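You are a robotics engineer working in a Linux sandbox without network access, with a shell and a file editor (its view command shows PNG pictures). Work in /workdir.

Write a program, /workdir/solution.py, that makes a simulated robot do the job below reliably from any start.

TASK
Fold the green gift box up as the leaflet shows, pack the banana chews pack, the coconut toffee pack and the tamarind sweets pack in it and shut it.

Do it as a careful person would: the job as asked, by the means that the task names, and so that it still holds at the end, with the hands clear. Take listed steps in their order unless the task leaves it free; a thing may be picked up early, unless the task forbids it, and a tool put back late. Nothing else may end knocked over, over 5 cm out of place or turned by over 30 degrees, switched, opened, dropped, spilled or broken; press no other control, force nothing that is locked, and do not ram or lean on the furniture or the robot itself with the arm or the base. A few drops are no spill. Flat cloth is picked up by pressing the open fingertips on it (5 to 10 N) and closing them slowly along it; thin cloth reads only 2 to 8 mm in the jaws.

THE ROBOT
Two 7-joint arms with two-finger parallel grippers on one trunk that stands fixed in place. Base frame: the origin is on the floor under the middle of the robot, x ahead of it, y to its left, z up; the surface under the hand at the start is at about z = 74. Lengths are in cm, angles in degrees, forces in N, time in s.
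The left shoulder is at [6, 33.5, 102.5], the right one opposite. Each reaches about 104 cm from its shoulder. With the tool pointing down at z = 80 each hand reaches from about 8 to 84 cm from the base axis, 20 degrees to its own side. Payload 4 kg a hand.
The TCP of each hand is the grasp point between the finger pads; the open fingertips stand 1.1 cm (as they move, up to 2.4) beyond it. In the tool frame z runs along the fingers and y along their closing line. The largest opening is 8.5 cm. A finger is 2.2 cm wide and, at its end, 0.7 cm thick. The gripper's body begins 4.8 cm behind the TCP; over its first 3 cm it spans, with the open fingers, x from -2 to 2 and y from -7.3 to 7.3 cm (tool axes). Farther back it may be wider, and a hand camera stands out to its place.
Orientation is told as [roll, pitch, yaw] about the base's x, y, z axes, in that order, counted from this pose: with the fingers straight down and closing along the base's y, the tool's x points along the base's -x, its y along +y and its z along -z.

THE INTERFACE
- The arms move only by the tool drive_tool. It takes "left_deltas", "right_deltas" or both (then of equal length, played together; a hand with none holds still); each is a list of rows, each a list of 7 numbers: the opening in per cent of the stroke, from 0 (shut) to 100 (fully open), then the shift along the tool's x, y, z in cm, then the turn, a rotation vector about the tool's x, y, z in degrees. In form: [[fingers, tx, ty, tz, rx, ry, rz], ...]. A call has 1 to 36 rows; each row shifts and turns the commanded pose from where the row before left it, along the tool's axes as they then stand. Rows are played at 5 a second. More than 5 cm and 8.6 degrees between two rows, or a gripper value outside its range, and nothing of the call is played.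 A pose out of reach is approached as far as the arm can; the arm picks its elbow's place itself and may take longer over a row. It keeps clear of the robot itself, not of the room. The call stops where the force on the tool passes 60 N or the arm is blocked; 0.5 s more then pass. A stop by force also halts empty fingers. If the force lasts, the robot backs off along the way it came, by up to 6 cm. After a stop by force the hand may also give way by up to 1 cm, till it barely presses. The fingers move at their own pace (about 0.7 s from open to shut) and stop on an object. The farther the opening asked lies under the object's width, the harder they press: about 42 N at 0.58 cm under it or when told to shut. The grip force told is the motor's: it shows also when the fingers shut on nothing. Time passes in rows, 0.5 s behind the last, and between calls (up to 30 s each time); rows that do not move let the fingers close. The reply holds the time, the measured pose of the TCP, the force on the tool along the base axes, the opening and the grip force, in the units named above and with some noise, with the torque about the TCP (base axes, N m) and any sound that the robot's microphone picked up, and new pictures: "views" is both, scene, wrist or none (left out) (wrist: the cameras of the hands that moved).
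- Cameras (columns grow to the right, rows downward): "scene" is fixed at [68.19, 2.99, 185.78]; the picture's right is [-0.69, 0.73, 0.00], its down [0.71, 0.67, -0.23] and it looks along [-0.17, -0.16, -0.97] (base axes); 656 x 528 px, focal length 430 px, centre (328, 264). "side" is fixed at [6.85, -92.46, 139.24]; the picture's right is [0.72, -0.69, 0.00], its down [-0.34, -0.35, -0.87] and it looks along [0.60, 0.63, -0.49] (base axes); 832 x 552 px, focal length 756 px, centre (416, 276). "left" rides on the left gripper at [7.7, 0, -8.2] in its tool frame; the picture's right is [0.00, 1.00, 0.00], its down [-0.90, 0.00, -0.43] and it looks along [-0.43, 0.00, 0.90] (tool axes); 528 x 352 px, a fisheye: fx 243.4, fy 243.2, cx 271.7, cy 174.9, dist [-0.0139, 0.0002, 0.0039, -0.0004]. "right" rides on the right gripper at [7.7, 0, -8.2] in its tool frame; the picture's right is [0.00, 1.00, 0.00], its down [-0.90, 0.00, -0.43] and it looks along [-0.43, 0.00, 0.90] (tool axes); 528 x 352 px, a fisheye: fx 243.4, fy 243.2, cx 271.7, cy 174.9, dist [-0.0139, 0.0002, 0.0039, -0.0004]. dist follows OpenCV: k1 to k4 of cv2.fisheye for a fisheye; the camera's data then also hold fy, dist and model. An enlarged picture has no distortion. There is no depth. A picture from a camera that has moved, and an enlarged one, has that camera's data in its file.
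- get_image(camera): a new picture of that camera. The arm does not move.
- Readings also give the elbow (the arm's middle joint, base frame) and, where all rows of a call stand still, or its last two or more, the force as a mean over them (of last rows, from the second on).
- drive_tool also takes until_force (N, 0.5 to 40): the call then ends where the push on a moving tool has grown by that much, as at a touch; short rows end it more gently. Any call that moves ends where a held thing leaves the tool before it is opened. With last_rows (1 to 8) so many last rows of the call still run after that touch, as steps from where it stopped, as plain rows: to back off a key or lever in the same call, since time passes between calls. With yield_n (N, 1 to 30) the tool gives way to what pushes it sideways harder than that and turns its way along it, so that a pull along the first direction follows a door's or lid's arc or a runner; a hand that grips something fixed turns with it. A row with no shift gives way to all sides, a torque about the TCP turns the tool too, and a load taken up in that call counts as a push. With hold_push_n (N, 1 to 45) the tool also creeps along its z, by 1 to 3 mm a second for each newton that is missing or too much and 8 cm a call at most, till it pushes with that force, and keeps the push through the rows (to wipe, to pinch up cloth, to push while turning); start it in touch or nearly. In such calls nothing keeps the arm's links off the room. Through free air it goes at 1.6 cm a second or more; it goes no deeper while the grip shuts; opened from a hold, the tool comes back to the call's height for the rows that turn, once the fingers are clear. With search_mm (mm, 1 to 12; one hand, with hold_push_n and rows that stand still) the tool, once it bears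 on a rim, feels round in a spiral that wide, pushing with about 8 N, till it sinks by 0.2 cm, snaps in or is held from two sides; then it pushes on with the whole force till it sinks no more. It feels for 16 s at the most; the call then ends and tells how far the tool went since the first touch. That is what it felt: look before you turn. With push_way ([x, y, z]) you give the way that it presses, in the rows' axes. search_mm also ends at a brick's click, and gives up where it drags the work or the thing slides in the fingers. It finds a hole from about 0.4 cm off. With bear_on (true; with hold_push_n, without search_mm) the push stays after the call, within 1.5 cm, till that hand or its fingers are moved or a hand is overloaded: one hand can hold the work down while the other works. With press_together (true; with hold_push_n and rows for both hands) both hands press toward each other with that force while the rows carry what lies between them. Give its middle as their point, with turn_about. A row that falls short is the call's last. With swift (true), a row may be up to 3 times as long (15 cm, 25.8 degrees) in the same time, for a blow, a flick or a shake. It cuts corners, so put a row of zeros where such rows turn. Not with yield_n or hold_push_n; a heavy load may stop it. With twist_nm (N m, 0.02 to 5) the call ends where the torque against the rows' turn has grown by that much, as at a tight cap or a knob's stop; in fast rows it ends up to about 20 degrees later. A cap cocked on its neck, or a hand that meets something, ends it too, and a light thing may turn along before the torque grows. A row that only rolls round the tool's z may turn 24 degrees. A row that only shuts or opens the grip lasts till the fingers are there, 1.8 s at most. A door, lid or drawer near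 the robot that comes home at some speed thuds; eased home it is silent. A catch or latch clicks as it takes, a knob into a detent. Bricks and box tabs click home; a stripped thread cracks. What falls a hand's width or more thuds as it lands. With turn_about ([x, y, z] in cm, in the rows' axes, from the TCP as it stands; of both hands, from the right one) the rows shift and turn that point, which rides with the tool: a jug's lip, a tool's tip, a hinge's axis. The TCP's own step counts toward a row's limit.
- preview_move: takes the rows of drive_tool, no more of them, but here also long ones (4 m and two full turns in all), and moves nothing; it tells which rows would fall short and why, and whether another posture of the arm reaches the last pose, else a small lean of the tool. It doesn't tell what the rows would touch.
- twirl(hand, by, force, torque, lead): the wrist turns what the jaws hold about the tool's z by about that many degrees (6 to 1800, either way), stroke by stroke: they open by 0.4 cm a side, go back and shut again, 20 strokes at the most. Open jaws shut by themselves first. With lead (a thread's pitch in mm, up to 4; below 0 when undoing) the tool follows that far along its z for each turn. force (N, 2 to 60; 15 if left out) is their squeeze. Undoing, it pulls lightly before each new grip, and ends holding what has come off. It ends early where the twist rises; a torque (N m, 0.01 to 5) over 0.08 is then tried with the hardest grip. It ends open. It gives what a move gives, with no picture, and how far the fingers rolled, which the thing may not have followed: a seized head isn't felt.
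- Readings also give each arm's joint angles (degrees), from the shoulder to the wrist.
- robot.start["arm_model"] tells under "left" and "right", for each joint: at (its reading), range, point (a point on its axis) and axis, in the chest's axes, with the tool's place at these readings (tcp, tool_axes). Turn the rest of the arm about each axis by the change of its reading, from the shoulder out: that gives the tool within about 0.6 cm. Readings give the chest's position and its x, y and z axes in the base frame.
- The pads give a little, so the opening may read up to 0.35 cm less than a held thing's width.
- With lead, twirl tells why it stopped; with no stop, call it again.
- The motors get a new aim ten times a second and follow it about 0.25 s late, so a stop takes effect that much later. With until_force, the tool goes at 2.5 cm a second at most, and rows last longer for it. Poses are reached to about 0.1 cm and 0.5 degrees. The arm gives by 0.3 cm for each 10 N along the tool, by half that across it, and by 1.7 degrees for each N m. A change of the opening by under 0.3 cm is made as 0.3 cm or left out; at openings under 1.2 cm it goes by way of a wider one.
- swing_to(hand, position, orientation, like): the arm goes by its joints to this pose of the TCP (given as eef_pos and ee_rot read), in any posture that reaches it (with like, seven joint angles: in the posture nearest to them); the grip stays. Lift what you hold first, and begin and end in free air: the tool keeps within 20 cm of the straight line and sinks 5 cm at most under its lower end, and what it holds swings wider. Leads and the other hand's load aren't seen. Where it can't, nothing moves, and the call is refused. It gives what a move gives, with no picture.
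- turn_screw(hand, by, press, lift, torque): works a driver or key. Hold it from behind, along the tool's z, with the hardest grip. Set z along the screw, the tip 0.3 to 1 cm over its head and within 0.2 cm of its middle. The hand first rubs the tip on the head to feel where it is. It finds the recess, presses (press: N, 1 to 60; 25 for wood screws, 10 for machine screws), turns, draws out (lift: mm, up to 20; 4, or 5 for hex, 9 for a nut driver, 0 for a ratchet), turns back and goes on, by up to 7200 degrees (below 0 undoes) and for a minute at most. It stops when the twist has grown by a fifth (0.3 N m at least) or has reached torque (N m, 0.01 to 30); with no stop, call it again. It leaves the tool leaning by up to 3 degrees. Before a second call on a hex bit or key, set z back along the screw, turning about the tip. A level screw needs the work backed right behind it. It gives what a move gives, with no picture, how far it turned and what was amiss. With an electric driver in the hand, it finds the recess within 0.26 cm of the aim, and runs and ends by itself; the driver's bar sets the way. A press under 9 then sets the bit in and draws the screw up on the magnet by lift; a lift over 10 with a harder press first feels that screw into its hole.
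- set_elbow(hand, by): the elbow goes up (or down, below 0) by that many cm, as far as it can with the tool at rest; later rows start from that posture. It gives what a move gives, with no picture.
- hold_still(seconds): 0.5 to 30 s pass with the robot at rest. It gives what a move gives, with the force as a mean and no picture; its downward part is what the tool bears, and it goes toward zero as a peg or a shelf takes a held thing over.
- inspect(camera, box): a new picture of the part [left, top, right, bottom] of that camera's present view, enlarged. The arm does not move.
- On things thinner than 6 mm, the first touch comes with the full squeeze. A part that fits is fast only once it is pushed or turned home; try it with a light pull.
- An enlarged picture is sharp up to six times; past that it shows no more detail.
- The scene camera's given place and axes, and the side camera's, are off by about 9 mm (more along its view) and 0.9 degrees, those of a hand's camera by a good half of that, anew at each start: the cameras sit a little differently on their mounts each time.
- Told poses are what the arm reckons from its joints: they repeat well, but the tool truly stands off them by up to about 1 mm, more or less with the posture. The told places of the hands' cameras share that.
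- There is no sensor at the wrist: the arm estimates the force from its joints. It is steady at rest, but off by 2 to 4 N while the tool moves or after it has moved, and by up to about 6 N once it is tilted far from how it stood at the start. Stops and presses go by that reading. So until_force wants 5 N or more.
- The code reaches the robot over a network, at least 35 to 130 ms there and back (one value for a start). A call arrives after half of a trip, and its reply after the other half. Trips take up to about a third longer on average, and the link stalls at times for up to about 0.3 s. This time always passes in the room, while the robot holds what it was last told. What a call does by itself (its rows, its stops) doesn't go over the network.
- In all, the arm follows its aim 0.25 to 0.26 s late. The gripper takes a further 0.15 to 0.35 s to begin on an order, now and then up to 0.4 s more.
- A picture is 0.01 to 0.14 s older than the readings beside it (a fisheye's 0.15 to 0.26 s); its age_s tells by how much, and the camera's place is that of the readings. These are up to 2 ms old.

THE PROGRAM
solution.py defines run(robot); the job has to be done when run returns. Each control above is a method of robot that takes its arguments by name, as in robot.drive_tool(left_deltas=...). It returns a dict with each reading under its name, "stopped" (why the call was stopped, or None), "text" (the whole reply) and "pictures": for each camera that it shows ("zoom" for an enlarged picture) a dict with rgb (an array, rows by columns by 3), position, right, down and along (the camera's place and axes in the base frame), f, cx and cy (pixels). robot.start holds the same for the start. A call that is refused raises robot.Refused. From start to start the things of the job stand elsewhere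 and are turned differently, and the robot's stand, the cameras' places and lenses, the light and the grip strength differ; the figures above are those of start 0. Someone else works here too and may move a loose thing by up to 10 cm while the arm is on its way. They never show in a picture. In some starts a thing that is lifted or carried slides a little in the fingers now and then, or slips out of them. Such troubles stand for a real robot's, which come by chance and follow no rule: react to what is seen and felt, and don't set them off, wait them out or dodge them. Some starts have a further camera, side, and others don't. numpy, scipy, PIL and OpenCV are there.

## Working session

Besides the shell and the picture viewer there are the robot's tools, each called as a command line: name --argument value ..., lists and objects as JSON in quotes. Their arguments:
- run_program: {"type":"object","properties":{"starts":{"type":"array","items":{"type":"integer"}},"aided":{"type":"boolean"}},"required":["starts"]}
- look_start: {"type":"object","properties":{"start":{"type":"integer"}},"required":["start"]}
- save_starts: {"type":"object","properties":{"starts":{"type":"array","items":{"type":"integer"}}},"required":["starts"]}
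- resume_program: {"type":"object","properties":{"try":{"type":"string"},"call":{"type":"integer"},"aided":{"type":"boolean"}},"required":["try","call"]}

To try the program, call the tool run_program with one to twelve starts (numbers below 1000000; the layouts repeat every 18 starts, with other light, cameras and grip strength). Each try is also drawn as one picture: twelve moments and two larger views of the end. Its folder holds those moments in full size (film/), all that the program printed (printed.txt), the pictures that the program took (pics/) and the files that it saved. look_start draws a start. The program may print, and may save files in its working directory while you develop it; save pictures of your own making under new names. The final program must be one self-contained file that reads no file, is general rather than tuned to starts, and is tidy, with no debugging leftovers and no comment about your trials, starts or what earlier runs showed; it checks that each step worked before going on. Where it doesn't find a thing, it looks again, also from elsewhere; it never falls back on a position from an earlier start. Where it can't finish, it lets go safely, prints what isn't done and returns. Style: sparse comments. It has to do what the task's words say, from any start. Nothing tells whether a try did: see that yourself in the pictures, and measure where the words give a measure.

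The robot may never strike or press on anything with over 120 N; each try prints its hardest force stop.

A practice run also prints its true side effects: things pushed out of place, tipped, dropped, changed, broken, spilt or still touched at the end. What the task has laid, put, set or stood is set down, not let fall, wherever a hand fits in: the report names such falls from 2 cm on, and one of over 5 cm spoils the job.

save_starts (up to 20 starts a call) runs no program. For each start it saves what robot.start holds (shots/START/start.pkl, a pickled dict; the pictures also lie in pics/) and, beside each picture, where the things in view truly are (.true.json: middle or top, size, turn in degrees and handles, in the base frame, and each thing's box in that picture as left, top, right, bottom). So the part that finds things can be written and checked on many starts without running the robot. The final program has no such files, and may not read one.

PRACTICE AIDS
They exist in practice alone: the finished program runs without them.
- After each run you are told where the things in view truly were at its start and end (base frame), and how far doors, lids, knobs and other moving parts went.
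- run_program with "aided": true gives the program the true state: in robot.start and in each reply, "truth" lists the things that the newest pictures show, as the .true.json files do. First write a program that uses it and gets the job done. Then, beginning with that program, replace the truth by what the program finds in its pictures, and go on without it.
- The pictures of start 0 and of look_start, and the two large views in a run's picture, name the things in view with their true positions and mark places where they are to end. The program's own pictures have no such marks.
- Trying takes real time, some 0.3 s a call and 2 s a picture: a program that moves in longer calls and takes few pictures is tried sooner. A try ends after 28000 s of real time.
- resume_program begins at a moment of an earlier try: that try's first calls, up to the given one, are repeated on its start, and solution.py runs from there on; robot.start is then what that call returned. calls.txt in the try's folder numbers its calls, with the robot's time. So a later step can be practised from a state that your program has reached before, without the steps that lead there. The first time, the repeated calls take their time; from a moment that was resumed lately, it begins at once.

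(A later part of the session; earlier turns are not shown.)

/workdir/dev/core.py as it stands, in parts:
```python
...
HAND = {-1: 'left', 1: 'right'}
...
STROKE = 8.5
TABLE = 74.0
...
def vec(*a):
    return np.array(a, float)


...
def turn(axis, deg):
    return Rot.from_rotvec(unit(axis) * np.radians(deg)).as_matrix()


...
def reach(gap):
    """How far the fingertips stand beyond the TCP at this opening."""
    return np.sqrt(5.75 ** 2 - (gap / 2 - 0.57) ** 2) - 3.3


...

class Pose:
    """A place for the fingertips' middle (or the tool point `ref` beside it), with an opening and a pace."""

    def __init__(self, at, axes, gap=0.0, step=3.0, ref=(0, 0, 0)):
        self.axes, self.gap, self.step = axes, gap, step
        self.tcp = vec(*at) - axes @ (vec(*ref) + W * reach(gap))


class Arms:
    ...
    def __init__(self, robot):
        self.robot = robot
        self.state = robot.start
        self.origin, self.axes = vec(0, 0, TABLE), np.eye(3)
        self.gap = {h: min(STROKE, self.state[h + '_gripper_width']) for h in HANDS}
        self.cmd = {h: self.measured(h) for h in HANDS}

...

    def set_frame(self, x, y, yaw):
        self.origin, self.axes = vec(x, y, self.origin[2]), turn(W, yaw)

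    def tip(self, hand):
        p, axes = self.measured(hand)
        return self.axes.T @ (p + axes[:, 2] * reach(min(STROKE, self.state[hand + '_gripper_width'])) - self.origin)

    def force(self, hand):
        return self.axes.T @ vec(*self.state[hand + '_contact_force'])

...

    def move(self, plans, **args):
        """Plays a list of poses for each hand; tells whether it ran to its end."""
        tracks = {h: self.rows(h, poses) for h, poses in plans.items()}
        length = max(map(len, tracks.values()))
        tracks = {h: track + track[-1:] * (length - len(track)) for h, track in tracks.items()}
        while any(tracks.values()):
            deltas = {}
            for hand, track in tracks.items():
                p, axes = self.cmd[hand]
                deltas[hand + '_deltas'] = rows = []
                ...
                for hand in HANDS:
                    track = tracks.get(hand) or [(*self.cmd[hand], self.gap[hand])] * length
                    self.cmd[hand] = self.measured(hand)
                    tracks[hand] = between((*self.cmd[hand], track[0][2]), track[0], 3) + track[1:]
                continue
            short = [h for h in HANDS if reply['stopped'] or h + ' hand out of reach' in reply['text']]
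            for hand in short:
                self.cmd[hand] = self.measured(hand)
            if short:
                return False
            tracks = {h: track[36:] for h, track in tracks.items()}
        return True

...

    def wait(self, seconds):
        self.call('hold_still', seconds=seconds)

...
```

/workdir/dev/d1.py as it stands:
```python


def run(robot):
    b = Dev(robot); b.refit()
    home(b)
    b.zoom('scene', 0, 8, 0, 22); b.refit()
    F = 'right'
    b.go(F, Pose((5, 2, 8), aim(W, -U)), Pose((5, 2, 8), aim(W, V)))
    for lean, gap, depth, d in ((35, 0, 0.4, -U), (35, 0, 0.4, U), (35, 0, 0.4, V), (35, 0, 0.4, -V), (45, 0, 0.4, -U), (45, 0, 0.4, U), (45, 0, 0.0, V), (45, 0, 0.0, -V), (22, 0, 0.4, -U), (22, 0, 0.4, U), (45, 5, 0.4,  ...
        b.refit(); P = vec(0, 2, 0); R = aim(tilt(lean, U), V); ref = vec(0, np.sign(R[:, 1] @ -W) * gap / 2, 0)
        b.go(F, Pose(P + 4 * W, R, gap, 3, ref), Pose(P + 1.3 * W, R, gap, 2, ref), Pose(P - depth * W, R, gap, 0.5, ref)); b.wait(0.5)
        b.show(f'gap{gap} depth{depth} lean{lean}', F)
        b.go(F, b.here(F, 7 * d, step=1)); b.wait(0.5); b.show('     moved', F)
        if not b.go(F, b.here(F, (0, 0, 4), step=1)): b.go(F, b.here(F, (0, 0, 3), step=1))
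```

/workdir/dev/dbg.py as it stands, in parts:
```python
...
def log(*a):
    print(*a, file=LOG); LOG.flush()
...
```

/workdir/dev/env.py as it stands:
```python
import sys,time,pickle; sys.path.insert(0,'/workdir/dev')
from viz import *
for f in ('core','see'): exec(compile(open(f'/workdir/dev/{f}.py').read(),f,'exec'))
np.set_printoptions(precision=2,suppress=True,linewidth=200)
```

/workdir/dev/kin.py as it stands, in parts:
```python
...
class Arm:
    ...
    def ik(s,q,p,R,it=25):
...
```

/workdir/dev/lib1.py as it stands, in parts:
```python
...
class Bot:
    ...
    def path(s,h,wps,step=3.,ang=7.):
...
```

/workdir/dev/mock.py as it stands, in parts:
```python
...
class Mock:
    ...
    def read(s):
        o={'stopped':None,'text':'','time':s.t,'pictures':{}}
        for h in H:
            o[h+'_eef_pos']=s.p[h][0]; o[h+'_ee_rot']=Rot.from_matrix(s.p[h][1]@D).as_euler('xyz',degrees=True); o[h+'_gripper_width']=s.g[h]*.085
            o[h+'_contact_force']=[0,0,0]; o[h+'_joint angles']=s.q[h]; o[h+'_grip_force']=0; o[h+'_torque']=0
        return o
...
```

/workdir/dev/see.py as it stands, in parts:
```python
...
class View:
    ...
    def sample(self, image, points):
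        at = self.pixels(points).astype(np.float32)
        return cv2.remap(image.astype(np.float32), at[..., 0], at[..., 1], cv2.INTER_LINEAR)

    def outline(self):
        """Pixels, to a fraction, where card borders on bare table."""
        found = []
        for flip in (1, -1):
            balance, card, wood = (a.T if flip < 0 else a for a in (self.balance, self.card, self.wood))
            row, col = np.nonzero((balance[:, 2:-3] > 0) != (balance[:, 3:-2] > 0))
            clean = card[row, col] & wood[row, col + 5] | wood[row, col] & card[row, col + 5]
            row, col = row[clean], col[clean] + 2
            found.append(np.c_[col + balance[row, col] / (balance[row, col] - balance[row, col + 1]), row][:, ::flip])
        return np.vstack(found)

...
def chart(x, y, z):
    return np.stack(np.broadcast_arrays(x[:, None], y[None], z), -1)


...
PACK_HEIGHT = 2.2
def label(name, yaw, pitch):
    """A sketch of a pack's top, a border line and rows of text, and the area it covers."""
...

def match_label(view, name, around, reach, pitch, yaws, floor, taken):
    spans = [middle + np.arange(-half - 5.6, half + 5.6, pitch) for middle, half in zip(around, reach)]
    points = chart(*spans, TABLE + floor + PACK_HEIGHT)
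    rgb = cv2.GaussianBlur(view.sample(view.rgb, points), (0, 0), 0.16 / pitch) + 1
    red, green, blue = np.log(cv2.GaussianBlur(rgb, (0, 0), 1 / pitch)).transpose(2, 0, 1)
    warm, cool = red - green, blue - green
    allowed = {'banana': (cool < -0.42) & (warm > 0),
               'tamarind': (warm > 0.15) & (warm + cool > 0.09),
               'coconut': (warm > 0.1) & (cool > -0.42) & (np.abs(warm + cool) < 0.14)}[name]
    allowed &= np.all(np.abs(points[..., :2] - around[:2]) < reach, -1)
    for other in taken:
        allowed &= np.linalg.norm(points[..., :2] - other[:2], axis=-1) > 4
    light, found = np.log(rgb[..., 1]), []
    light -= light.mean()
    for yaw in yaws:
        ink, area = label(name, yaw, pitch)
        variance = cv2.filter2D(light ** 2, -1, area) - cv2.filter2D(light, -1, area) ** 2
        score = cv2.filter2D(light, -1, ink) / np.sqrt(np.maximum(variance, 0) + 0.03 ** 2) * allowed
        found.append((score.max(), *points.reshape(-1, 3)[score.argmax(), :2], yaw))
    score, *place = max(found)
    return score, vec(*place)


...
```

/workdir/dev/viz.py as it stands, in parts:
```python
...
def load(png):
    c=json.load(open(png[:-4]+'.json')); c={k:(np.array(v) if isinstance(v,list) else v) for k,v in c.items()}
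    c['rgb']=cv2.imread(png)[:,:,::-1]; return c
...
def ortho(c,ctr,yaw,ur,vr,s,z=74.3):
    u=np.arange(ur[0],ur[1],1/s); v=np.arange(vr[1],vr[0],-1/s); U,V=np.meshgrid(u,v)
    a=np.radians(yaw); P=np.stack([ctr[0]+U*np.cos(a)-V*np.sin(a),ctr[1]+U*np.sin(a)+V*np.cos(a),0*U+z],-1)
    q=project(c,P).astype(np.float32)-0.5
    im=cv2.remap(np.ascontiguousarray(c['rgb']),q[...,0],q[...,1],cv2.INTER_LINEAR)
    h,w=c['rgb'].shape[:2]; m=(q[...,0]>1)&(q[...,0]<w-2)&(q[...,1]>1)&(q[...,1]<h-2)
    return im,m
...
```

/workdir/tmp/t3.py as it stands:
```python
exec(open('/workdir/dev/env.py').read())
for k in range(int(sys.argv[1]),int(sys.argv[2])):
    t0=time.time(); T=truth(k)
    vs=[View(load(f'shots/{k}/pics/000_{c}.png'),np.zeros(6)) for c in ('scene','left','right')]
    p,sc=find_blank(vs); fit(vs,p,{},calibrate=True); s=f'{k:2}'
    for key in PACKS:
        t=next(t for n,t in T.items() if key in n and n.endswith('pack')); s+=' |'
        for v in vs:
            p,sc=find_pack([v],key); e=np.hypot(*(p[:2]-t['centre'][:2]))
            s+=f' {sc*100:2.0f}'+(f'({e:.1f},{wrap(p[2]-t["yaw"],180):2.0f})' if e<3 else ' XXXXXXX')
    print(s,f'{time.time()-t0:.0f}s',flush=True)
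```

```bash
cd /workdir; python3 - <<'E'
s=open('dev/see.py').read()
a=s.index("    found = []\n    for view in views:\n        _, place = match_label")
s=s[:a]+'''    found = []
    for view in views:
        _, place = match_label(view, name, around, reach, 0.33, range(0, 360, 12), floor, taken)
        yaws = place[2] + np.r_[-9:10:3, 171:190:3]
        _, place = match_label(view, name, place, (2.7, 2.7), 0.13, yaws, floor, taken)
        found.append(match_label(view, name, place, (0.4, 0.4), 0.08, place[2] + np.arange(-3, 4), floor, taken))
    return max(found, key=lambda match: match[0])[::-1]
'''
open('dev/see.py','w').write(s)
E
export OMP_NUM_THREADS=1; python3 tmp/t3.py 0 12 > tmp/o1 & python3 tmp/t3.py 24 36 > tmp/o2; wait; cat tmp/o1 tmp/o2
```

```text
 0 | 50(0.3, 0) 51(0.3, 0) 73(0.2, 0) | 70(0.1, 0) 63(0.1, 1) 84(0.2, 0) | 77(0.3, 0) 75(0.3, 0) 78(0.3, 0) 9s
 1 | 75(0.1,-1) 73(0.3,-1) 41 XXXXXXX | 37 XXXXXXX 62(0.4, 0) 84(0.3, 0) | 79(0.1, 0) 76(0.0, 0) 74(0.1, 0) 10s
 2 | 78(0.2, 0) 77(0.2, 0) 47 XXXXXXX | 80(0.3, 1) 80(0.2, 1) 83(0.4, 1) | 74(0.3, 0) 80(0.4, 0) 56(0.2, 0) 13s
 3 | 53 XXXXXXX 72(0.2,-1) 69(0.2,-1) | 36 XXXXXXX 35 XXXXXXX 82(0.3, 0) | 79(0.2,-1) 77(0.4,-1) 66(0.3,-1) 13s
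 4 | 46 XXXXXXX 40 XXXXXXX 59(0.2, 0) | 80(0.3, 0) 37(0.9,-44) 76(0.2, 0) | 80(0.3,-1) 78(0.1,-1) 65(0.3,-2) 13s
 5 | 40 XXXXXXX 78(0.3, 0) 68(0.2,-1) | 67(0.4, 0) 71(0.3, 0) 82(0.5, 0) | 78(0.4, 0) 73(0.4,-1) 60(0.3,-1) 11s
 6 | 75(0.4, 0) 72(0.6,-1) 70(0.5,-1) | 68(0.3, 0) 55(0.2, 0) 87(0.2, 0) | 77(0.4,-1) 75(0.5,-1) 79(0.4,-1) 10s
 7 | 71(0.1, 0) 38 XXXXXXX 57(0.1,-1) | 86(0.1, 0)  0 XXXXXXX 48(1.9, 1) | 78(0.1,-1) 77(0.1,-1) 51 XXXXXXX 9s
 8 | 74(0.3, 0) 67(0.3, 0) 64(0.3, 0) | 88(0.3, 1) 37(1.9,-10) 62(1.7, 1) | 80(0.3, 0) 77(0.3, 0) 55 XXXXXXX 8s
 9 | 75(0.1, 0) 50 XXXXXXX 76(0.1, 0) | 47(1.8,-1) 35(1.8,-36) 72(0.1, 0) | 80(0.2, 0) 75(0.2, 0) 72(0.2, 0) 10s
10 | 76(0.8, 0) 48 XXXXXXX 54 XXXXXXX | 81(0.5, 0) 35(2.8,78) 85(0.2, 0) | 64(0.7, 0) 75(0.7, 0) 74(0.8, 0) 10s
11 | 36 XXXXXXX 77(0.3, 0) 54 XXXXXXX | 78(0.4, 0) 37 XXXXXXX 39 XXXXXXX | 45 XXXXXXX 73(0.3, 0) 78(0.3, 0) 10s
24 | 75(1.1,-1) 72(0.9,-1) 61(1.3,-1) | 87(1.2, 0) 57(1.2, 0) 81(1.2, 0) | 79(0.8,-1) 75(0.6,-1) 73(0.7,-1) 14s
25 | 73(0.2, 0) 38 XXXXXXX 38 XXXXXXX | 66(0.2, 1)  0 XXXXXXX 34 XXXXXXX | 49 XXXXXXX 79(0.2, 0) 60(0.4,-1) 14s
26 | 76(0.1, 0) 34 XXXXXXX 70(0.1, 0) | 66(1.4, 0)  0 XXXXXXX 66(1.5, 0) | 76(0.1, 0) 79(0.1, 0) 43 XXXXXXX 14s
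27 | 76(0.5, 1) 48 XXXXXXX 53 XXXXXXX | 82(0.8, 0) 40(2.1, 1) 60(1.1, 1) | 50 XXXXXXX 74(0.5, 0) 43 XXXXXXX 13s
28 | 77(0.3, 0) 76(0.3,-1) 51 XXXXXXX | 73(1.1, 0) 48(0.3, 0) 85(0.4, 0) | 79(0.3, 0) 68(0.2, 0) 75(0.3, 0) 9s
29 | 75(0.4, 1) 78(0.4, 0) 46 XXXXXXX | 66(1.5, 1) 37 XXXXXXX 38 XXXXXXX | 78(0.3, 0) 71(0.4, 0) 80(0.5, 0) 9s
30 | 72(0.2, 0) 47 XXXXXXX 71(0.2,-1) | 65(1.3, 1) 37 XXXXXXX 83(0.2, 0) | 53 XXXXXXX 74(0.1,-1) 46 XXXXXXX 9s
31 | 74(0.4, 0) 70(0.3,-1) 71(0.4,-1) | 85(0.1, 0) 36(1.3,-64) 60(1.4, 0) | 47 XXXXXXX 69(1.7, 0) 66(0.1,-1) 11s
32 | 74(0.5, 0) 60(0.5, 1) 63(0.6, 1) | 38 XXXXXXX 72(0.3, 1) 81(0.1, 1) | 77(0.5, 0) 44 XXXXXXX 68(0.5,-1) 11s
33 | 51 XXXXXXX 73(0.4, 0) 55 XXXXXXX | 77(0.5, 1) 35(2.2, 6) 72(0.5, 0) | 76(0.4,-1) 68(0.3,-1) 68(0.5, 0) 11s
34 | 72(0.4, 0) 78(0.5, 0) 76(0.4, 0) | 62(0.6, 0) 41(0.8, 1) 75(0.5, 1) | 46 XXXXXXX 72(0.4, 0) 76(0.6, 0) 10s
35 | 75(0.2, 0) 35 XXXXXXX 52(0.1, 0) | 83(0.2, 1)  8 XXXXXXX 82(0.1, 1) | 51 XXXXXXX 78(0.3, 0) 41 XXXXXXX 9s
```

```bash
cd /workdir; python3 - <<'E'
s=open('dev/see.py').read()
a=s.index("def match_label")
s=s[:a]+'''def match_label(view, name, around, reach, pitch, yaws, height):
    """Places (x, y, yaw) on a grid round a point, and how well the pack's top matches at each."""
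    points = chart(*(middle + np.arange(-half - 5.6, half + 5.6, pitch) for middle, half in zip(around, reach)), height)
    light = np.log(cv2.GaussianBlur(view.sample(view.rgb[..., 1], points), (0, 0), 0.16 / pitch) + 1)
    light -= light.mean()
    scores = []
    for yaw in yaws:
        ink, area = label(name, yaw, pitch)
        variance = cv2.filter2D(light ** 2, -1, area) - cv2.filter2D(light, -1, area) ** 2
        scores.append(cv2.filter2D(light, -1, ink) / np.sqrt(np.maximum(variance, 0) + 0.03 ** 2))
    inside = np.all(np.abs(points[..., :2] - around[:2]) < reach, -1)
    return np.dstack([points[..., :2], yaws[np.argmax(scores, 0)]]), np.max(scores, 0) * inside


def pack_colour(view, name, points, pitch):
    """Where the colour suits the pack, and more so where table or card lies all round."""
    red, green, blue = np.log(cv2.GaussianBlur(view.sample(view.rgb, points), (0, 0), 1.1 / pitch) + 1).transpose(2, 0, 1)
    warm, cool = red - green, blue - green
    suits = {'banana': (cool < -0.42) & (warm > 0) & (green > 4.6),
             'tamarind': (warm > 0.15) & (warm + cool > 0.08),
             'coconut': (warm > 0.1) & (cool > -0.42) & (np.abs(warm + cool) < 0.14)}[name]
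    bare = cv2.blur(view.sample(view.wood | view.card, points), (int(15 / pitch),) * 2)
    return suits * np.interp(bare, (0.2, 0.6), (0.5, 1))


def find_pack(views, name, around=(58, 0), reach=(40, 64), floor=0.0, taken=()):
    """How well the pack's printed top was matched, from 0 to 1, and its place (x, y, yaw)."""
    found, height = [(0.0, None)], TABLE + floor + PACK_HEIGHT
    for view in views:
        places, scores = match_label(view, name, around, reach, 0.3, np.arange(0, 360, 10), height)
        scores *= pack_colour(view, name, places * (1, 1, 0) + W * height, 0.3)
        tried = list(taken)
        for _ in range(2):
            for other in tried:
                scores[np.linalg.norm(places[..., :2] - other[:2], axis=-1) < 4] = 0
            place = places.reshape(-1, 3)[scores.argmax()]
            tried.append(place)
            if scores.max() < 0.25:
                break
            for half, pitch, turns in ((2.7, 0.13, np.r_[-9:10:3, 171:190:3]), (0.4, 0.08, np.arange(-3, 4))):
                close, match = match_label(view, name, place, (half, half), pitch, place[2] + turns, height)
                place = close.reshape(-1, 3)[match.argmax()]
            found.append((match.max(), place))
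    return max(found, key=lambda match: match[0])
'''
open('dev/see.py','w').write(s)
s=open('tmp/t3.py').read().replace("p,sc=find_pack([v],key); e=np.hypot(*(p[:2]-t['centre'][:2]))","sc,p=find_pack([v],key); e=np.hypot(*(p[:2]-t['centre'][:2])) if sc else 9"); open('tmp/t3.py','w').write(s)
E
export OMP_NUM_THREADS=1; python3 tmp/t3.py 0 12 > tmp/o1 & python3 tmp/t3.py 24 36 > tmp/o2; wait; cat tmp/o1 tmp/o2
```

```text
 0 | 50(0.3, 0) 51(0.3, 0) 74(0.2, 0) | 70(0.1, 0) 63(0.1, 1) 83(0.2, 0) | 77(0.3, 0) 75(0.3,-1) 78(0.3, 0) 16s
 1 | 74(0.1,-1) 73(0.3,-1) 44 XXXXXXX | 42(0.3,-1) 62(0.3, 0) 84(0.3, 0) | 79(0.1, 0) 76(0.0, 0) 74(0.1, 0) 14s
 2 | 78(0.2, 0) 77(0.2, 0) 47 XXXXXXX | 79(0.3, 1) 81(0.2, 1) 83(0.4, 1) | 74(0.3, 0) 80(0.4, 0) 57(0.2, 0) 15s
 3 | 78(0.2,-1) 72(0.2,-1) 69(0.2,-1) | 34 XXXXXXX 31 XXXXXXX 82(0.3, 0) | 79(0.3, 0) 78(0.3,-1) 66(0.3,-1) 13s
 4 | 72(0.4, 0) 40 XXXXXXX 59(0.2, 0) | 79(0.3, 0) 35 XXXXXXX 75(0.2, 0) | 80(0.3,-1) 78(0.2,-1) 65(0.2,-2) 15s
 5 | 40 XXXXXXX 78(0.3, 0) 68(0.2,-1) | 67(0.3, 0) 71(0.4, 0) 82(0.5, 0) | 78(0.4, 0) 73(0.4,-1) 60(0.3,-1) 15s
 6 | 75(0.4, 0) 72(0.5,-1) 70(0.5,-1) | 68(0.2, 0) 66 XXXXXXX 87(0.2, 0) | 76(0.4,-1) 75(0.5,-1) 79(0.4,-1) 17s
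 7 | 71(0.1, 0) 38 XXXXXXX 57(0.1,-1) | 85(0.1, 0)  0 XXXXXXX 62(0.1, 0) | 79(0.1,-1) 77(0.0,-1) 57(0.2, 0) 18s
 8 | 74(0.3, 0) 67(0.4, 0) 65(0.4, 0) | 88(0.3, 1) 37(1.5,-3) 62(1.7, 1) | 80(0.3, 0) 77(0.3, 0) 55 XXXXXXX 16s
 9 | 75(0.2, 0) 50 XXXXXXX 76(0.1, 0) | 64(0.1, 0) 32(1.9,-1) 72(0.1, 0) | 80(0.2, 0) 75(0.2, 0) 72(0.1, 0) 16s
10 | 75(0.8, 0) 56(0.5, 1) 54 XXXXXXX | 81(0.5, 0) 33 XXXXXXX 84(0.2, 0) | 64(0.8, 1) 76(0.7, 0) 74(0.9, 0) 19s
11 | 36 XXXXXXX 77(0.3, 0) 54 XXXXXXX | 77(0.4, 0) 37 XXXXXXX 37(0.2,-77) | 48 XXXXXXX 73(0.3, 0) 78(0.3,-1) 21s
24 | 75(1.1,-1) 72(1.0,-1) 61(1.3,-1) | 86(1.2, 0) 57(1.2, 0) 81(1.2, 0) | 80(0.8,-1) 75(0.6,-2) 72(0.8,-1) 20s
25 | 73(0.3, 0) 38 XXXXXXX 44 XXXXXXX | 66(0.2, 1)  0 XXXXXXX 35 XXXXXXX | 79(0.3,-1) 79(0.2, 0) 60(0.4,-1) 14s
26 | 76(0.0, 0) 42 XXXXXXX 70(0.2, 0) | 66(1.5, 1)  0 XXXXXXX 65(1.5, 0) | 76(0.2, 0) 79(0.1, 0) 43 XXXXXXX 17s
27 | 76(0.5, 1) 47 XXXXXXX 53 XXXXXXX | 83(0.7, 0) 48(0.7, 0) 59(1.1, 1) | 50 XXXXXXX 74(0.6, 0) 41 XXXXXXX 15s
28 | 78(0.2, 0) 76(0.3,-1) 51 XXXXXXX | 74(1.1, 0) 48(0.3, 0) 85(0.3, 0) | 79(0.3, 0) 68(0.3, 0) 74(0.4, 0) 20s
29 | 75(0.4, 1) 78(0.3, 0) 46 XXXXXXX | 66(1.4, 1) 37 XXXXXXX 33 XXXXXXX | 77(0.3, 0) 70(0.4, 0) 80(0.5, 0) 16s
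30 | 72(0.2, 0) 48 XXXXXXX 70(0.1, 0) | 65(1.2, 0)  0 XXXXXXX 83(0.2, 0) | 56 XXXXXXX 73(0.1,-1) 61(0.0,-1) 18s
31 | 74(0.4, 0) 69(0.4,-1) 71(0.4,-1) | 86(0.1, 0) 31(2.5, 1) 60(0.0, 0) | 75(0.2, 0) 70(1.6, 0) 65(0.2,-1) 16s
32 | 75(0.5, 0) 60(0.5, 1) 63(0.6, 1) | 44(0.2,-1) 72(0.3, 1) 81(0.1, 1) | 77(0.5, 0) 44 XXXXXXX 68(0.5,-1) 15s
33 | 51 XXXXXXX 73(0.4, 0) 63(0.5, 0) | 77(0.5, 1) 35(2.2, 6) 73(0.5, 0) | 75(0.4,-1) 68(0.3,-1) 68(0.5, 0) 15s
34 | 72(0.4, 0) 78(0.5, 0) 76(0.5, 0) | 62(0.6, 0)  0 XXXXXXX 75(0.6, 1) | 47 XXXXXXX 72(0.4, 0) 76(0.6, 0) 18s
35 | 75(0.2, 0) 41 XXXXXXX 52(0.1, 0) | 83(0.2, 1)  0 XXXXXXX 82(0.1, 1) | 82(0.3, 0) 79(0.2, 0) 55(0.1, 0) 17s
```

```bash
cd /workdir; for r in runs/0{2,3}[0-9]_start16; do echo -n "$r $(wc -l < $r/log.txt) $(head -1 $r/log.txt | cut -c1-30); "; done; echo; python3 - <<'E'
import sys; sys.path.insert(0,'dev')
from viz import *
c=load('shots/3/pics/000_scene.png'); im,m=ortho(c,(0,0),-90,(0,62),(70,118),12,74); cv2.imwrite('tmp/m.png',im[:,:,::-1])
E
```

```text
runs/020_start16 65 #4 pressed: l[-12.2 3.9 0.6] F; runs/021_start16 24 #5 gap0 depth0.7 step1 lean0: ; runs/022_start16 24 #6 gap0 depth0.4 lean35: r[-0.; runs/023_start16 45 #5 grabbed: l[-0.0 0.1 0.8] F[; runs/024_start16 36 resumed 101 251.8 251.9; runs/025_start16 44 resumed 101 251.8 251.9; runs/026_start16 22 resumed 101 251.8 251.9; runs/027_start16 26 resumed 101 251.8 251.9; runs/028_start16 28 resumed 101 251.8 251.9; runs/029_start16 29 resumed 134 330.9 330.9; runs/030_start16 13 resumed 134 330.9 330.9; runs/031_start16 13 resumed 134 330.9 330.9; runs/032_start16 17 resumed 134 330.9 330.9; runs/033_start16 99 #5 grabbed: l[-0.0 0.1 0.8] F[; runs/034_start16 47 resumed 118 350.2 350.2; runs/035_start16 51 resumed 114 None 338.9; runs/036_start16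 22 resumed 114 None 338.9; runs/037_start16 50 resumed 114 None 338.9; runs/038_start16 42 resumed 121 356.2 356.2; runs/039_start16 25 resumed 171 None 475.6; 
```

View /workdir/tmp/m.png

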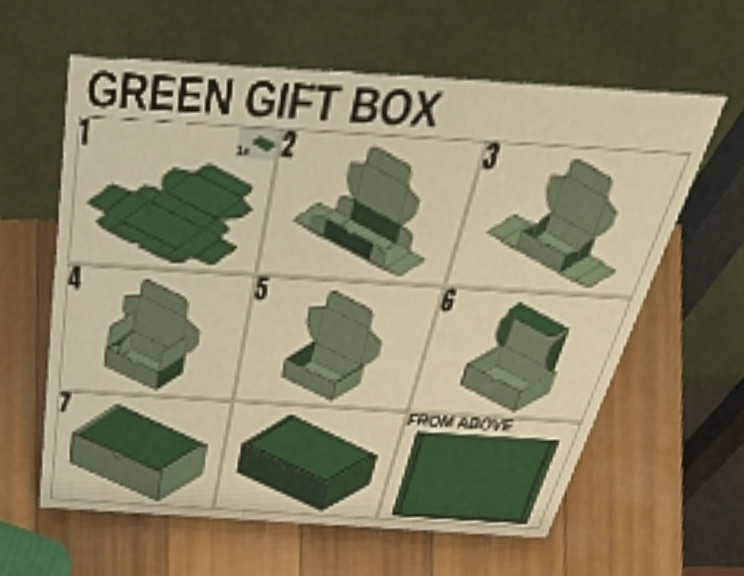

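```bash
cd /workdir; cut -c1-200 runs/033_start16/log.txt | sed -n '4,62p'; cut -c1-200 runs/038_start16/log.txt | sed -E 's/ (FW|BW|[LR][FB]E)(8[89]|9[012])//g'
```

```text
#22 pressed: l[-11.9 3.8 0.2] F[-3 -4 13] r[16.8 -0.6 0.2] F[-0 -4 13] box[0.0 0.0 0.1] 0 
#25 dragged by [-11.5 -0.5 0.0] -25: l[-20.8 8.0 9.5] F[1 -4 1] r[3.4 -8.0 9.5] F[-1 -0 -1] box[-7.7 -0.6 0.2] -15 RT1
#26 pressed: l[-13.7 2.0 0.2] F[0 -4 15] r[15.1 1.5 0.2] F[1 -2 12] box[0.0 0.0 0.1] 0 RT1
#29 dragged by [-3.4 -0.7 0.0] -10: l[-16.7 3.6 9.5] F[2 -1 -1] r[11.8 -1.8 9.6] F[-1 0 -2] box[-2.1 -0.3 0.1] -6 LT1 RT1
#32 hold: l[-16.9 20.0 10.1] F[2 -0 1] r[4.0 20.7 0.5] F[2 -5 18] g8.6 box[-0.0 0.1 0.2] 0 LT1
#33 in e=-0.11: l[-15.7 20.6 -0.0] F[-9 -1 3] box[-0.0 0.1 0.2] 0 LT1
#34    72: l[-12.2 20.7 5.2] F[-4 -2 9] box[0.1 0.1 0.2] 0 LT1 LW69
#36    off: l[-14.8 20.5 8.6] F[2 -0 1] box[0.1 0.1 0.2] 0 LT1 LW35
#38 hold: l[-14.9 20.4 8.6] F[2 1 -1] r[-3.0 -3.4 0.7] F[5 -6 28] g8.6 box[-0.1 -0.0 0.1] 0 LT1 LW35
#39 scoop: l[-10.7 19.1 3.6] F[-0 -2 -0] g7.0 box[-0.1 -0.0 0.1] 0 LT1 LW35
#40 round wing: l[-11.0 19.1 1.6] F[4 -1 -1] g1.6 box[-0.1 -0.0 0.1] 0 LT1 LW39
#43 140: l[-11.6 0.5 10.5] F[-1 1 10] g0.3 r[-3.0 -3.3 0.7] F[3 -4 27] g8.6 box[-0.1 0.1 0.1] 0 FW1 BW135 LID-26 LBE-1 LT1 LW-9
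#44 160: l[-11.6 -0.6 9.4] F[-2 0 23] g0.3[-44 92 -60 77 -7 75 140] r[-3.0 -3.3 0.7] F[3 -3 27] g8.6[60 50 -2 102 74 32 52] box[-0.1 0.1 0.1] 0 FW1 BW147 LID-32 LBE-25 LT1 LW-18
#46 back: l[-11.6 9.1 12.3] F[1 -1 4] g0.3 r[-3.1 -3.3 0.7] F[3 -3 27] g8.6 box[-0.1 0.1 0.1] 0 FW1 BW86 LID-17 LBE-33 LT1 LW5
#49 let go: l[-19.0 9.1 12.2] F[3 -1 1] g5.0 r[-3.1 -3.3 0.7] F[2 -3 27] g8.6 box[-0.1 0.1 0.1] 0 FW1 BW87 LID-19 LBE-33 LT1 LW4
#50 back: l[-19.0 9.1 12.1] F[3 -1 0] g5.0 r[-2.9 -8.3 9.0] F[-1 1 0] g8.5 box[-0.1 0.1 0.1] 0 FW1 BW87 LID-19 LBE-33 LT1 LW4
#54 hold: l[-1.9 -8.4 0.4] F[-3 -4 33] g8.6 r[22.1 -9.1 12.0] F[-1 1 -1] box[0.0 0.0 0.2] 0 BW87 LBE-33 LT1 RT1
#55 in e=-0.10: r[17.2 -9.4 -0.1] F[12 2 4] box[0.0 0.0 0.2] 0 BW87 LBE-33 LT1 RBE-33 RT1
#56    72: r[13.2 -9.4 5.7] F[5 -1 12] box[0.0 0.0 0.2] 0 BW87 LT1 RFE70 RBE-33 RT1
#58    off: r[16.0 -9.4 9.3] F[-1 1 -1] box[0.0 0.0 0.2] 0 BW87 LT1 RFE37 RBE-33 RT1
#60 hold: l[-0.9 1.9 0.3] F[-2 -9 31] g8.6 r[16.0 -9.5 9.3] F[0 1 0] box[0.0 0.0 0.1] 0 BW86 LID-19 LBE-33 LT1 RFE37 RBE-33 RT1
#61 scoop: r[11.7 -10.3 3.6] F[-2 0 -3] g7.1 box[0.0 0.0 0.1] 0 BW86 LID-19 LBE-33 LT1 RFE37 RBE-33 RT1
#62 round ear: r[12.4 -10.3 1.8] F[-2 1 -2] g1.6 box[0.0 0.0 0.1] 0 BW86 LID-19 LBE-33 LT1 RFE37 RBE-33 RT1
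#65 150: l[-0.7 2.1 0.3] F[-0 -6 30] g8.6 r[12.6 -4.4 3.2] F[4 -3 -2] g0.3 box[0.1 0.1 0.1] 0 FW147 BW86 LID-19 LFE-28 LBE-33 RFE-35 RBE-33 RT1
#67 back: l[-0.7 2.1 0.3] F[0 -6 30] g8.6 r[13.1 -6.7 3.7] F[0 4 -5] g0.3 box[0.1 0.2 0.1] 0 FW84 BW86 LID-19 LFE-16 LBE-33 RFE2 RBE-33 RT1
#70 let go: l[-0.7 2.1 0.3] F[-0 -6 30] g8.6 r[19.9 -6.7 5.4] F[-3 0 -3] g4.0 box[0.1 0.2 0.1] 0 FW84 BW86 LID-19 LFE-16 LBE-33 RFE2 RBE-33
#74 hold: l[-2.9 -0.4 0.3] F[-2 -7 26] g7.3 r[24.2 -3.0 12.1] F[-2 2 -1] box[0.0 0.0 0.1] 0 FW84 BW86 LID-19 LFE-16 LBE-33 LT1 RFE2
#76 ear 1 -1: r[6.8 -3.5 1.1] F[-0 1 -2] box[0.0 0.0 0.1] 0 FW82 BW86 LFE-16 LBE-33 LT1 RFE151 RBE-33
#78    off: r[17.8 -0.5 10.1] F[-1 1 -2] box[0.0 0.0 0.1] 0 FW82 BW86 LFE-16 LBE-33 RFE88 RBE-33
#80 ear 1 1: r[6.8 3.7 1.1] F[-1 -1 -1] box[0.0 0.0 0.1] 0 FW82 BW81 LFE-16 LBE-33 RFE88 RBE152
#82    off: r[17.8 0.6 10.1] F[-2 1 -2] box[0.0 0.1 0.1] 0 FW82 BW81 LFE-16 LBE-33 RFE88 RBE88
   #83>> stopped in row 5 (left hand): the held thing left the tool; the commanded pose is now the measured one
#87 hold: l[-24.0 -3.0 12.0] F[2 -0 -0] r[2.9 -0.6 0.3] F[3 -3 20] g7.2 box[0.0 0.0 0.1] 0 FW82 BW81 LID-19 LFE-16 LT1 RFE87 RBE88
#89 ear -1 -1: l[-6.8 -3.4 1.1] F[2 -1 -1] box[0.0 0.0 0.1] 0 FW83 BW81 LFE152 LBE-33 LT1 RFE87 RBE88
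#91    off: l[-17.7 -0.5 10.0] F[3 -0 0] box[0.0 0.0 0.1] 0 FW82 BW81 LFE88 LBE-33 LT1 LW4 RFE87 RBE88
#93 ear -1 1: l[-6.6 3.6 1.0] F[1 -1 -0] box[0.0 0.0 0.1] 0 FW82 BW78 LFE88 LBE153 LT1 LW4 RFE87 RBE88
#95    off: l[-17.7 0.5 10.1] F[3 -1 -1] box[0.0 0.0 0.1] 0 FW82 BW78 LFE88 LBE88 LT1 LW4 RFE87 RBE88
   #96>> stopped in row 5 (right hand): the held thing left the tool; the commanded pose is now the measured one
#98 ears: l[-17.7 0.5 10.2] F[2 -1 0] r[3.0 -1.5 10.1] F[1 -0 -0] g7.0 box[0.0 0.0 0.1] 0 FW82 BW78 LID-19 LFE88 LBE88 LT1 LW4 RFE87 RBE88
#101 hold: r[3.6 0.3 0.5] F[5 -5 25] g2.0 box[0.0 0.0 0.1] 0 FW82 BW78 LID-19 LFE88 LBE88 RFE87 RBE88
#102 in e=-0.15: l[-24.8 -0.1 -0.0] F[-11 -2 3] box[0.0 0.0 0.1] 0 FW82 BW78 LID-19 LFE88 LT1 RFE87 RBE88
#103    72: l[-20.6 -0.1 5.7] F[-1 -2 8] box[0.0 0.0 0.1] 0 FW82 BW78 LFE88 LBE88 LT9 LI62 RFE87 RBE88
#105    off: l[-23.4 -0.2 9.4] F[3 -1 -0] box[0.0 0.0 0.1] 0 FW82 BW78 LID-19 LBE88 LI31 RFE87 RBE88
#106 raised: l[-11.5 -0.1 8.3] F[0 -0 -1] g8.5 box[0.0 0.0 0.1] 0 FW82 BW78 LFE88 LBE88 LO57 LT1 LI30 LW4 RFE87 RBE88
#108 again: l[-20.9 -0.1 3.4] F[2 -1 1] box[0.0 0.0 0.1] 0 FW82 BW78 LFE88 LBE88 LO27 LT1 LI30 RFE87 RBE88
#109 up: l[-11.2 -0.1 7.4] F[0 -1 -1] box[0.0 0.0 0.1] 0 FW82 BW78 LFE90 LBE90 LO90 LT1 LI30 LW4 RFE87 RBE88
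#111 behind: l[-20.0 -0.1 8.3] F[3 -0 1] g5.0 box[-0.1 0.0 0.1] 0 FW82 BW78 LFE88 LBE88 LO48 LT1 LI30 RFE87 RBE88
#113 drawn: r[10.4 0.2 5.9] F[0 2 4] g4.4 box[-0.1 0.0 0.1] 0 BW92 LFE88 LO48 LT1 LI30 LW4 RFE87 RBE89
#114 drawn: r[10.4 0.2 5.9] F[0 2 4] g4.4 box[-0.1 0.0 0.1] 0 BW92 LFE88 LO48 LT1 LI30 LW4 RFE87 RBE89
#115 over: l[-9.3 -0.1 7.0] F[1 -3 -0] g6.6 box[0.0 0.0 0.1] -0 LFE90 LBE90 LO90 LT8 LI51 LW3 RFE87 RBE89
#116 down: l[-9.9 -0.0 3.2] F[3 -1 -1] g2.2 box[-0.1 0.0 0.1] -0 LFE90 LBE90 LO90 LT19 LI137 LW3 RFE87 RBE88
#118 squeeze: l[-10.6 -0.1 3.2] F[-1 -1 0] g0.9 box[-0.1 0.0 0.1] -0 LFE90 LBE90 LO90 LT58 LI121 LW3 RFE87 RBE87
#122 loose: l[-17.4 2.5 6.7] F[2 -1 -0] box[-0.3 0.0 0.1] -0 LFE88 LBE89 LO52 LT29 LI75 LW3 RFE88 RBE87 RO1
#123 press: l[-10.3 2.5 6.7] F[-4 -3 9] box[0.0 0.0 0.1] 0 LFE88 LBE89 LO56 LT32 LI86 LW3 RFE87 RBE87 RO1
#124 H off: l[-10.2 2.6 6.7] F[-3 -2 9] box[0.0 0.0 0.1] 0 BW92 LID-20 LFE90 LBE89 LO57 LT32 LI86 LW3 RFE87 RBE87
#125 H in: l[-10.2 2.5 6.7] F[-2 -2 9] r[-4.5 -2.0 3.0] F[-1 1 -3] box[-0.0 0.1 0.1] 0 FW89 BW92 LID-20 LFE91 LBE89 LO57 LT32 LI86 LW3 RFE87 RBE87
#126 push: l[-10.2 2.5 6.7] F[-3 -2 9] r[-9.7 -2.0 2.2] F[3 0 -1] box[0.0 0.0 0.2] -1 FW89 BW92 LID-20 LFE91 LBE89 LO57 LT32 LI86 LW3 RFE87
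#127 push: l[-10.2 2.6 6.7] F[-3 -1 10] r[-9.9 -2.0 2.2] F[4 -1 0] box[-0.2 -0.2 0.1] -2 FW89 BW92 LID-20 LFE91 LBE89 LO57 LT32 LI86 LW3 RFE87
#128 press: l[-10.3 2.6 6.7] F[-3 -4 17] r[-9.9 -2.0 2.2] F[4 -1 -0] box[-0.2 -0.2 0.1] -2 FW89 BW92 LID-20 LFE91 LBE89 LO57 LT32 LI87 LW3 RFE87
resumed 121 356.2 356.2
#121 H off: l[-10.5 3.0 3.3] F[1 0 2] g0.9 box[0.0 0.1 0.1] -0 LO90 LT58 LI122 LW2 RFE86 RBE87
#122 eased 1.6 52.4 122.3: l[-10.4 3.0 3.1] F[1 -1 -1] g1.2 box[-0.1 0.0 0.1] -0 LO90 LT52 LI122 LW2 RFE86 RBE87
#123 touch 3.4 52.4 122.7: l[-10.5 3.0 2.2] F[-1 -1 6] g1.3 box[-0.2 0.0 0.1] -0 LO90 LT52 LI123 LW2 RFE86 RBE87
#124 squeezed 14.2 56.8 122.3: l[-10.5 3.0 2.1] F[-2 -2 6] g1.0 box[-0.1 -0.2 0.2] -1 LO90 LT57 LI122 LW2 RFE86 RBE87
#125 pressed 14.5 67.6 112.3: l[-10.6 3.0 1.9] F[-4 -9 37] g1.0 box[-0.1 -0.2 0.2] -1 LO90 LT68 LI112 LW2 RFE86 RBE87
#126 relaxed 0.0 69.4 109.2: l[-10.4 2.9 1.8] F[-4 -7 35] g1.3 box[-0.1 -0.1 0.1] -1 LO90 LT69 LI109 LW2 RFE86 RBE87
#127 held 0.1 69.7 108.9: l[-10.4 3.0 1.8] F[-4 -7 34] g1.3 box[-0.0 -0.1 0.1] -1 LO90 LT70 LI109 LW2 RFE86 RBE87
#128 touch 0.1 68.8 108.6: l[-10.5 3.0 2.0] F[-0 0 4] g1.3 box[-0.0 -0.1 0.1] -1 LO90 LT69 LI109 LW2 RFE86 RBE87
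#129 squeezed 11.1 68.8 111.2: l[-10.5 3.0 2.0] F[0 -1 4] g1.0 box[-0.0 -0.2 0.1] -1 LO90 LT69 LI111 LW2 RFE86 RBE87
#130 pressed 12.6 69.9 110.1: l[-10.5 3.0 1.9] F[-4 -10 47] g1.0 box[-0.0 -0.2 0.2] -1 LO90 LT70 LI110 LW2 RFE86 RBE87
   #131>> heard: click, click
#131 relaxed 0.1 94.1 86.3: l[-10.4 2.9 1.6] F[-2 -8 39] g1.3 box[-0.1 -0.2 0.1] -0 LO90 LT94 LI86 LW2 RFE86 RBE87
#132 held 1.0 94.1 86.3: l[-10.3 2.9 1.6] F[-2 -8 39] g1.3 box[-0.0 -0.2 0.1] -1 LO90 LT94 LI86 LW2 RFE86 RBE87
#135 off: l[-19.9 -0.1 14.1] F[1 -1 -1][-4 28 -21 100 12 54 158] box[-0.1 -0.2 0.1] -0 LID-20 LO90 LT93 LI86 LW2 RFE86 RBE87
#136 end: l[-19.9 -0.1 14.1] F[1 -1 -1] box[-0.1 -0.2 0.1] -0 LID-20 LO90 LT93 LI86 LW2 RFE86 RBE87
#139 hold: l[-3.6 0.4 0.6] F[-2 -6 29] g2.0 box[0.1 0.0 0.1] 0 LID-20 LO90 LT93 LI86 LW2 RBE87
#140 in e=-0.11: r[24.8 -0.1 -0.0] F[13 1 2] box[0.1 0.1 0.1] -1 LID-20 LO90 LT93 LI86
#141    72: r[20.6 -0.0 5.9] F[6 -1 10] box[0.1 0.1 0.1] -1 LO90 LT93 LI86 RBE87 RT7 RI64
#143    off: r[23.5 -0.0 9.4] F[-1 0 -1] box[0.1 0.1 0.1] -1 LID-20 LO90 LT93 LI86 RI32
#144 raised: r[11.4 -0.1 8.3] F[1 2 -4] g8.5 box[0.1 0.1 0.1] -1 LO90 LT93 LI86 RFE87 RO57 RT1 RI31
#146 again: r[20.9 -0.0 3.4] F[-2 1 -2] box[0.1 0.1 0.1] -1 LO90 LT93 LI86 RO26 RT1 RI31
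#147 up: r[11.2 -0.0 7.5] F[1 1 -1] box[0.1 0.1 0.1] -1 LO90 LT93 LI86 RO90 RT1 RI31
#149 behind: r[20.1 0.0 8.2] F[-2 1 -3] g5.0 box[0.1 0.1 0.1] -1 LO90 LT93 LI86 RO48 RT1 RI31
   #150>> stopped in row 5 (left hand): the held thing left the tool; the commanded pose is now the measured one
#153 drawn: l[-10.5 0.1 6.7] F[-2 -4 16] g4.5 box[0.1 0.1 0.1] -1 LO90 LT93 LI86 LW2 RO48 RT1 RI31
#154 flipped: r[20.4 3.2 8.4] F[-1 2 -2] g5.0[-45 60 -53 117 -35 13 40] box[0.0 0.0 0.1] -0 LO90 LT93 LI86 LW2 RO48 RT1 RI31
#155 over: r[9.6 3.2 7.2] F[-1 3 1] g6.6[-30 64 -59 118 -39 -5 35] box[0.0 0.0 0.1] -0 LO90 LT93 LI86 RO90 RT7 RI51
#156 down: r[9.8 3.3 3.5] F[-3 0 4] g2.3[62 43 34 108 -29 18 -14] box[0.0 0.0 0.1] -0 LO90 LT93 LI86 RO90 RT16 RI138
#157 leant: r[9.9 3.3 3.7] F[-3 3 7] g2.3[72 47 35 121 -34 -9 -18] box[-0.0 0.1 0.1] -0 LO90 LT93 LI86 LW2 RO90 RT19 RI137
#159 clamp: r[10.6 3.2 3.4] F[-1 3 4] g0.9 box[-0.0 0.1 0.1] -0 LO90 LT93 LI86 LW2 RO90 RT58 RI122
   #160>> stopped in row 4 (left hand): the held thing left the tool; the commanded pose is now the measured one
#161 H off: r[10.5 3.2 3.4] F[1 -2 8] g0.9 box[0.0 0.0 0.2] -0 LO90 LT93 LI86 LW2 RO90 RT58 RI121
#162 eased 1.4 53.3 121.5: r[10.5 3.1 3.1] F[-2 1 2] g1.2 box[0.1 0.0 0.1] -0 LO90 LT93 LI86 LW2 RO90 RT53 RI122
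#163 touch 2.7 52.7 122.5: r[10.6 3.1 2.0] F[-0 0 8] g1.3 box[0.2 0.0 0.1] -0 LO90 LT93 LI86 LW2 RO90 RT53 RI122
#164 squeezed 14.3 56.9 122.3: r[10.7 3.1 2.0] F[0 0 7] g1.0 box[0.1 -0.1 0.3] 1 tilt1 LO90 LT93 LI86 LW2 RO90 RT57 RI122
#165 pressed 15.3 73.1 107.1: r[10.7 3.1 1.8] F[4 -6 34] g1.0 box[0.1 -0.1 0.3] 1 tilt1 LO90 LT93 LI86 LW2 RO90 RT73 RI107
   #166>> heard: click, click
#166 relaxed 1.0 87.7 92.7: r[10.4 3.1 1.6] F[3 -5 30] g1.3 box[0.1 -0.2 0.1] 1 LO90 LT93 LI87 LW2 RO90 RT88 RI93
#167 held 0.5 87.7 92.7: r[10.4 3.1 1.6] F[3 -4 30] g1.3 box[0.1 -0.2 0.1] 1 LO90 LT93 LI87 LW2 RO90 RT88 RI93
#170 off: r[20.0 0.0 14.0] F[-1 0 0][15 30 -11 94 7 56 151] box[0.1 -0.2 0.1] 1 LID-20 LO90 LT93 LI87 LW2 RO90 RT87 RI93
#171 end: r[20.0 0.0 14.0] F[-1 0 0] box[0.1 -0.2 0.1] 1 LID-20 LO90 LT93 LI87 LW2 RO90 RT87 RI93
```

```bash
cd /workdir; mkdir -p dev/old; mv dev/a?.py dev/e?.py dev/d1.py dev/p1.py dev/lib?.py dev/old/; cp dev/ops.py dev/lid.py dev/dbg.py dev/core.py dev/old/; cat > tmp/r.py <<'E'
import sys; sys.path.insert(0,'dev')
from kin import *
D=np.diag([-1.,1,-1]); a=Arm('left')
for z in (76,90):
  for lean in (0,15,25,35):
    R=Rot.from_rotvec([0,-np.radians(lean),0]).as_matrix()@D; q=np.array([1,34,-35,80,20,72,142.])
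    for x in range(50,110):
        q,e,er=a.ik(q,np.array([x,30,z]),R,60)
        if e>0.1 or er>0.5: break
    print(z,lean,x-1,q.round(),R[:,2].round(2))
E
python3 tmp/r.py
python3 - <<'E'
s=open('/workdir/dev/core.py').read()
s=s.replace('''class Pose:''','''class Failed(Exception):
    pass


class Pose:''')
s=s.replace('''    def move(self, plans, **args):
        """Plays a list of poses for each hand; tells whether it ran to its end."""''','''    def move(self, plans, may_stop=False, **args):
        """Plays a list of poses for each hand; tells whether it ran to its end."""''')
s=s.replace('''            if short:
                return False
''','''            if short and not may_stop:
                raise Failed(reply['stopped'] or f'the {short[0]} hand fell short')
            if short:
                return False
''')
s=s.replace('''    def wait(self''','''    def both(self, poses):
        """Moves both hands at once; `poses` is told the side, -1 or 1."""
        self.move({hand: poses(s) for s, hand in HAND.items()})

    def wait(self''')
s=s.replace('''    def force(self, hand):''','''    def width(self, hand):
        return self.state[hand + '_gripper_width']

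    def force(self, hand):''')
s=s.replace("reach(min(STROKE, self.state[hand + '_gripper_width']))","reach(min(STROKE, self.width(hand)))").replace("min(STROKE, self.state[h + '_gripper_width'])","min(STROKE, self.width(h))")
s=s.replace('''    def set_frame(self, x, y, yaw):
        self.origin, self.axes = vec(x, y, self.origin[2]), turn(W, yaw)''','''    def set_frame(self, x, y, yaw):
        self.origin, self.axes = vec(x, y, TABLE), turn(W, yaw)''')
s=s.replace("        self.origin, self.axes = vec(0, 0, TABLE), np.eye(3)\n","        self.set_frame(0, 0, 0)\n")
open('/workdir/dev/core.py','w').write(s.rstrip()+'\n')
E
```

```text
76 0 79 [   3.   88. -110.    2.  110.   92.  175.] [ 0.  0. -1.]
76 15 87 [   3.   89. -106.    2.  107.   76.  175.] [ 0.26  0.   -0.97]
76 25 92 [  3.  90. -98.   2. 100.  65. 175.] [ 0.42  0.   -0.91]
76 35 97 [  3.  92. -98.   2. 101.  52. 175.] [ 0.57  0.   -0.82]
90 0 77 [   3.   77. -117.    2.  116.  103.  175.] [ 0.  0. -1.]
90 15 85 [   3.   78. -107.    2.  108.   87.  175.] [ 0.26  0.   -0.97]
90 25 91 [   3.   79. -122.    2.  124.   76.  175.] [ 0.42  0.   -0.91]
90 35 96 [   3.   81. -107.    2.  110.   63.  175.] [ 0.57  0.   -0.82]
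```

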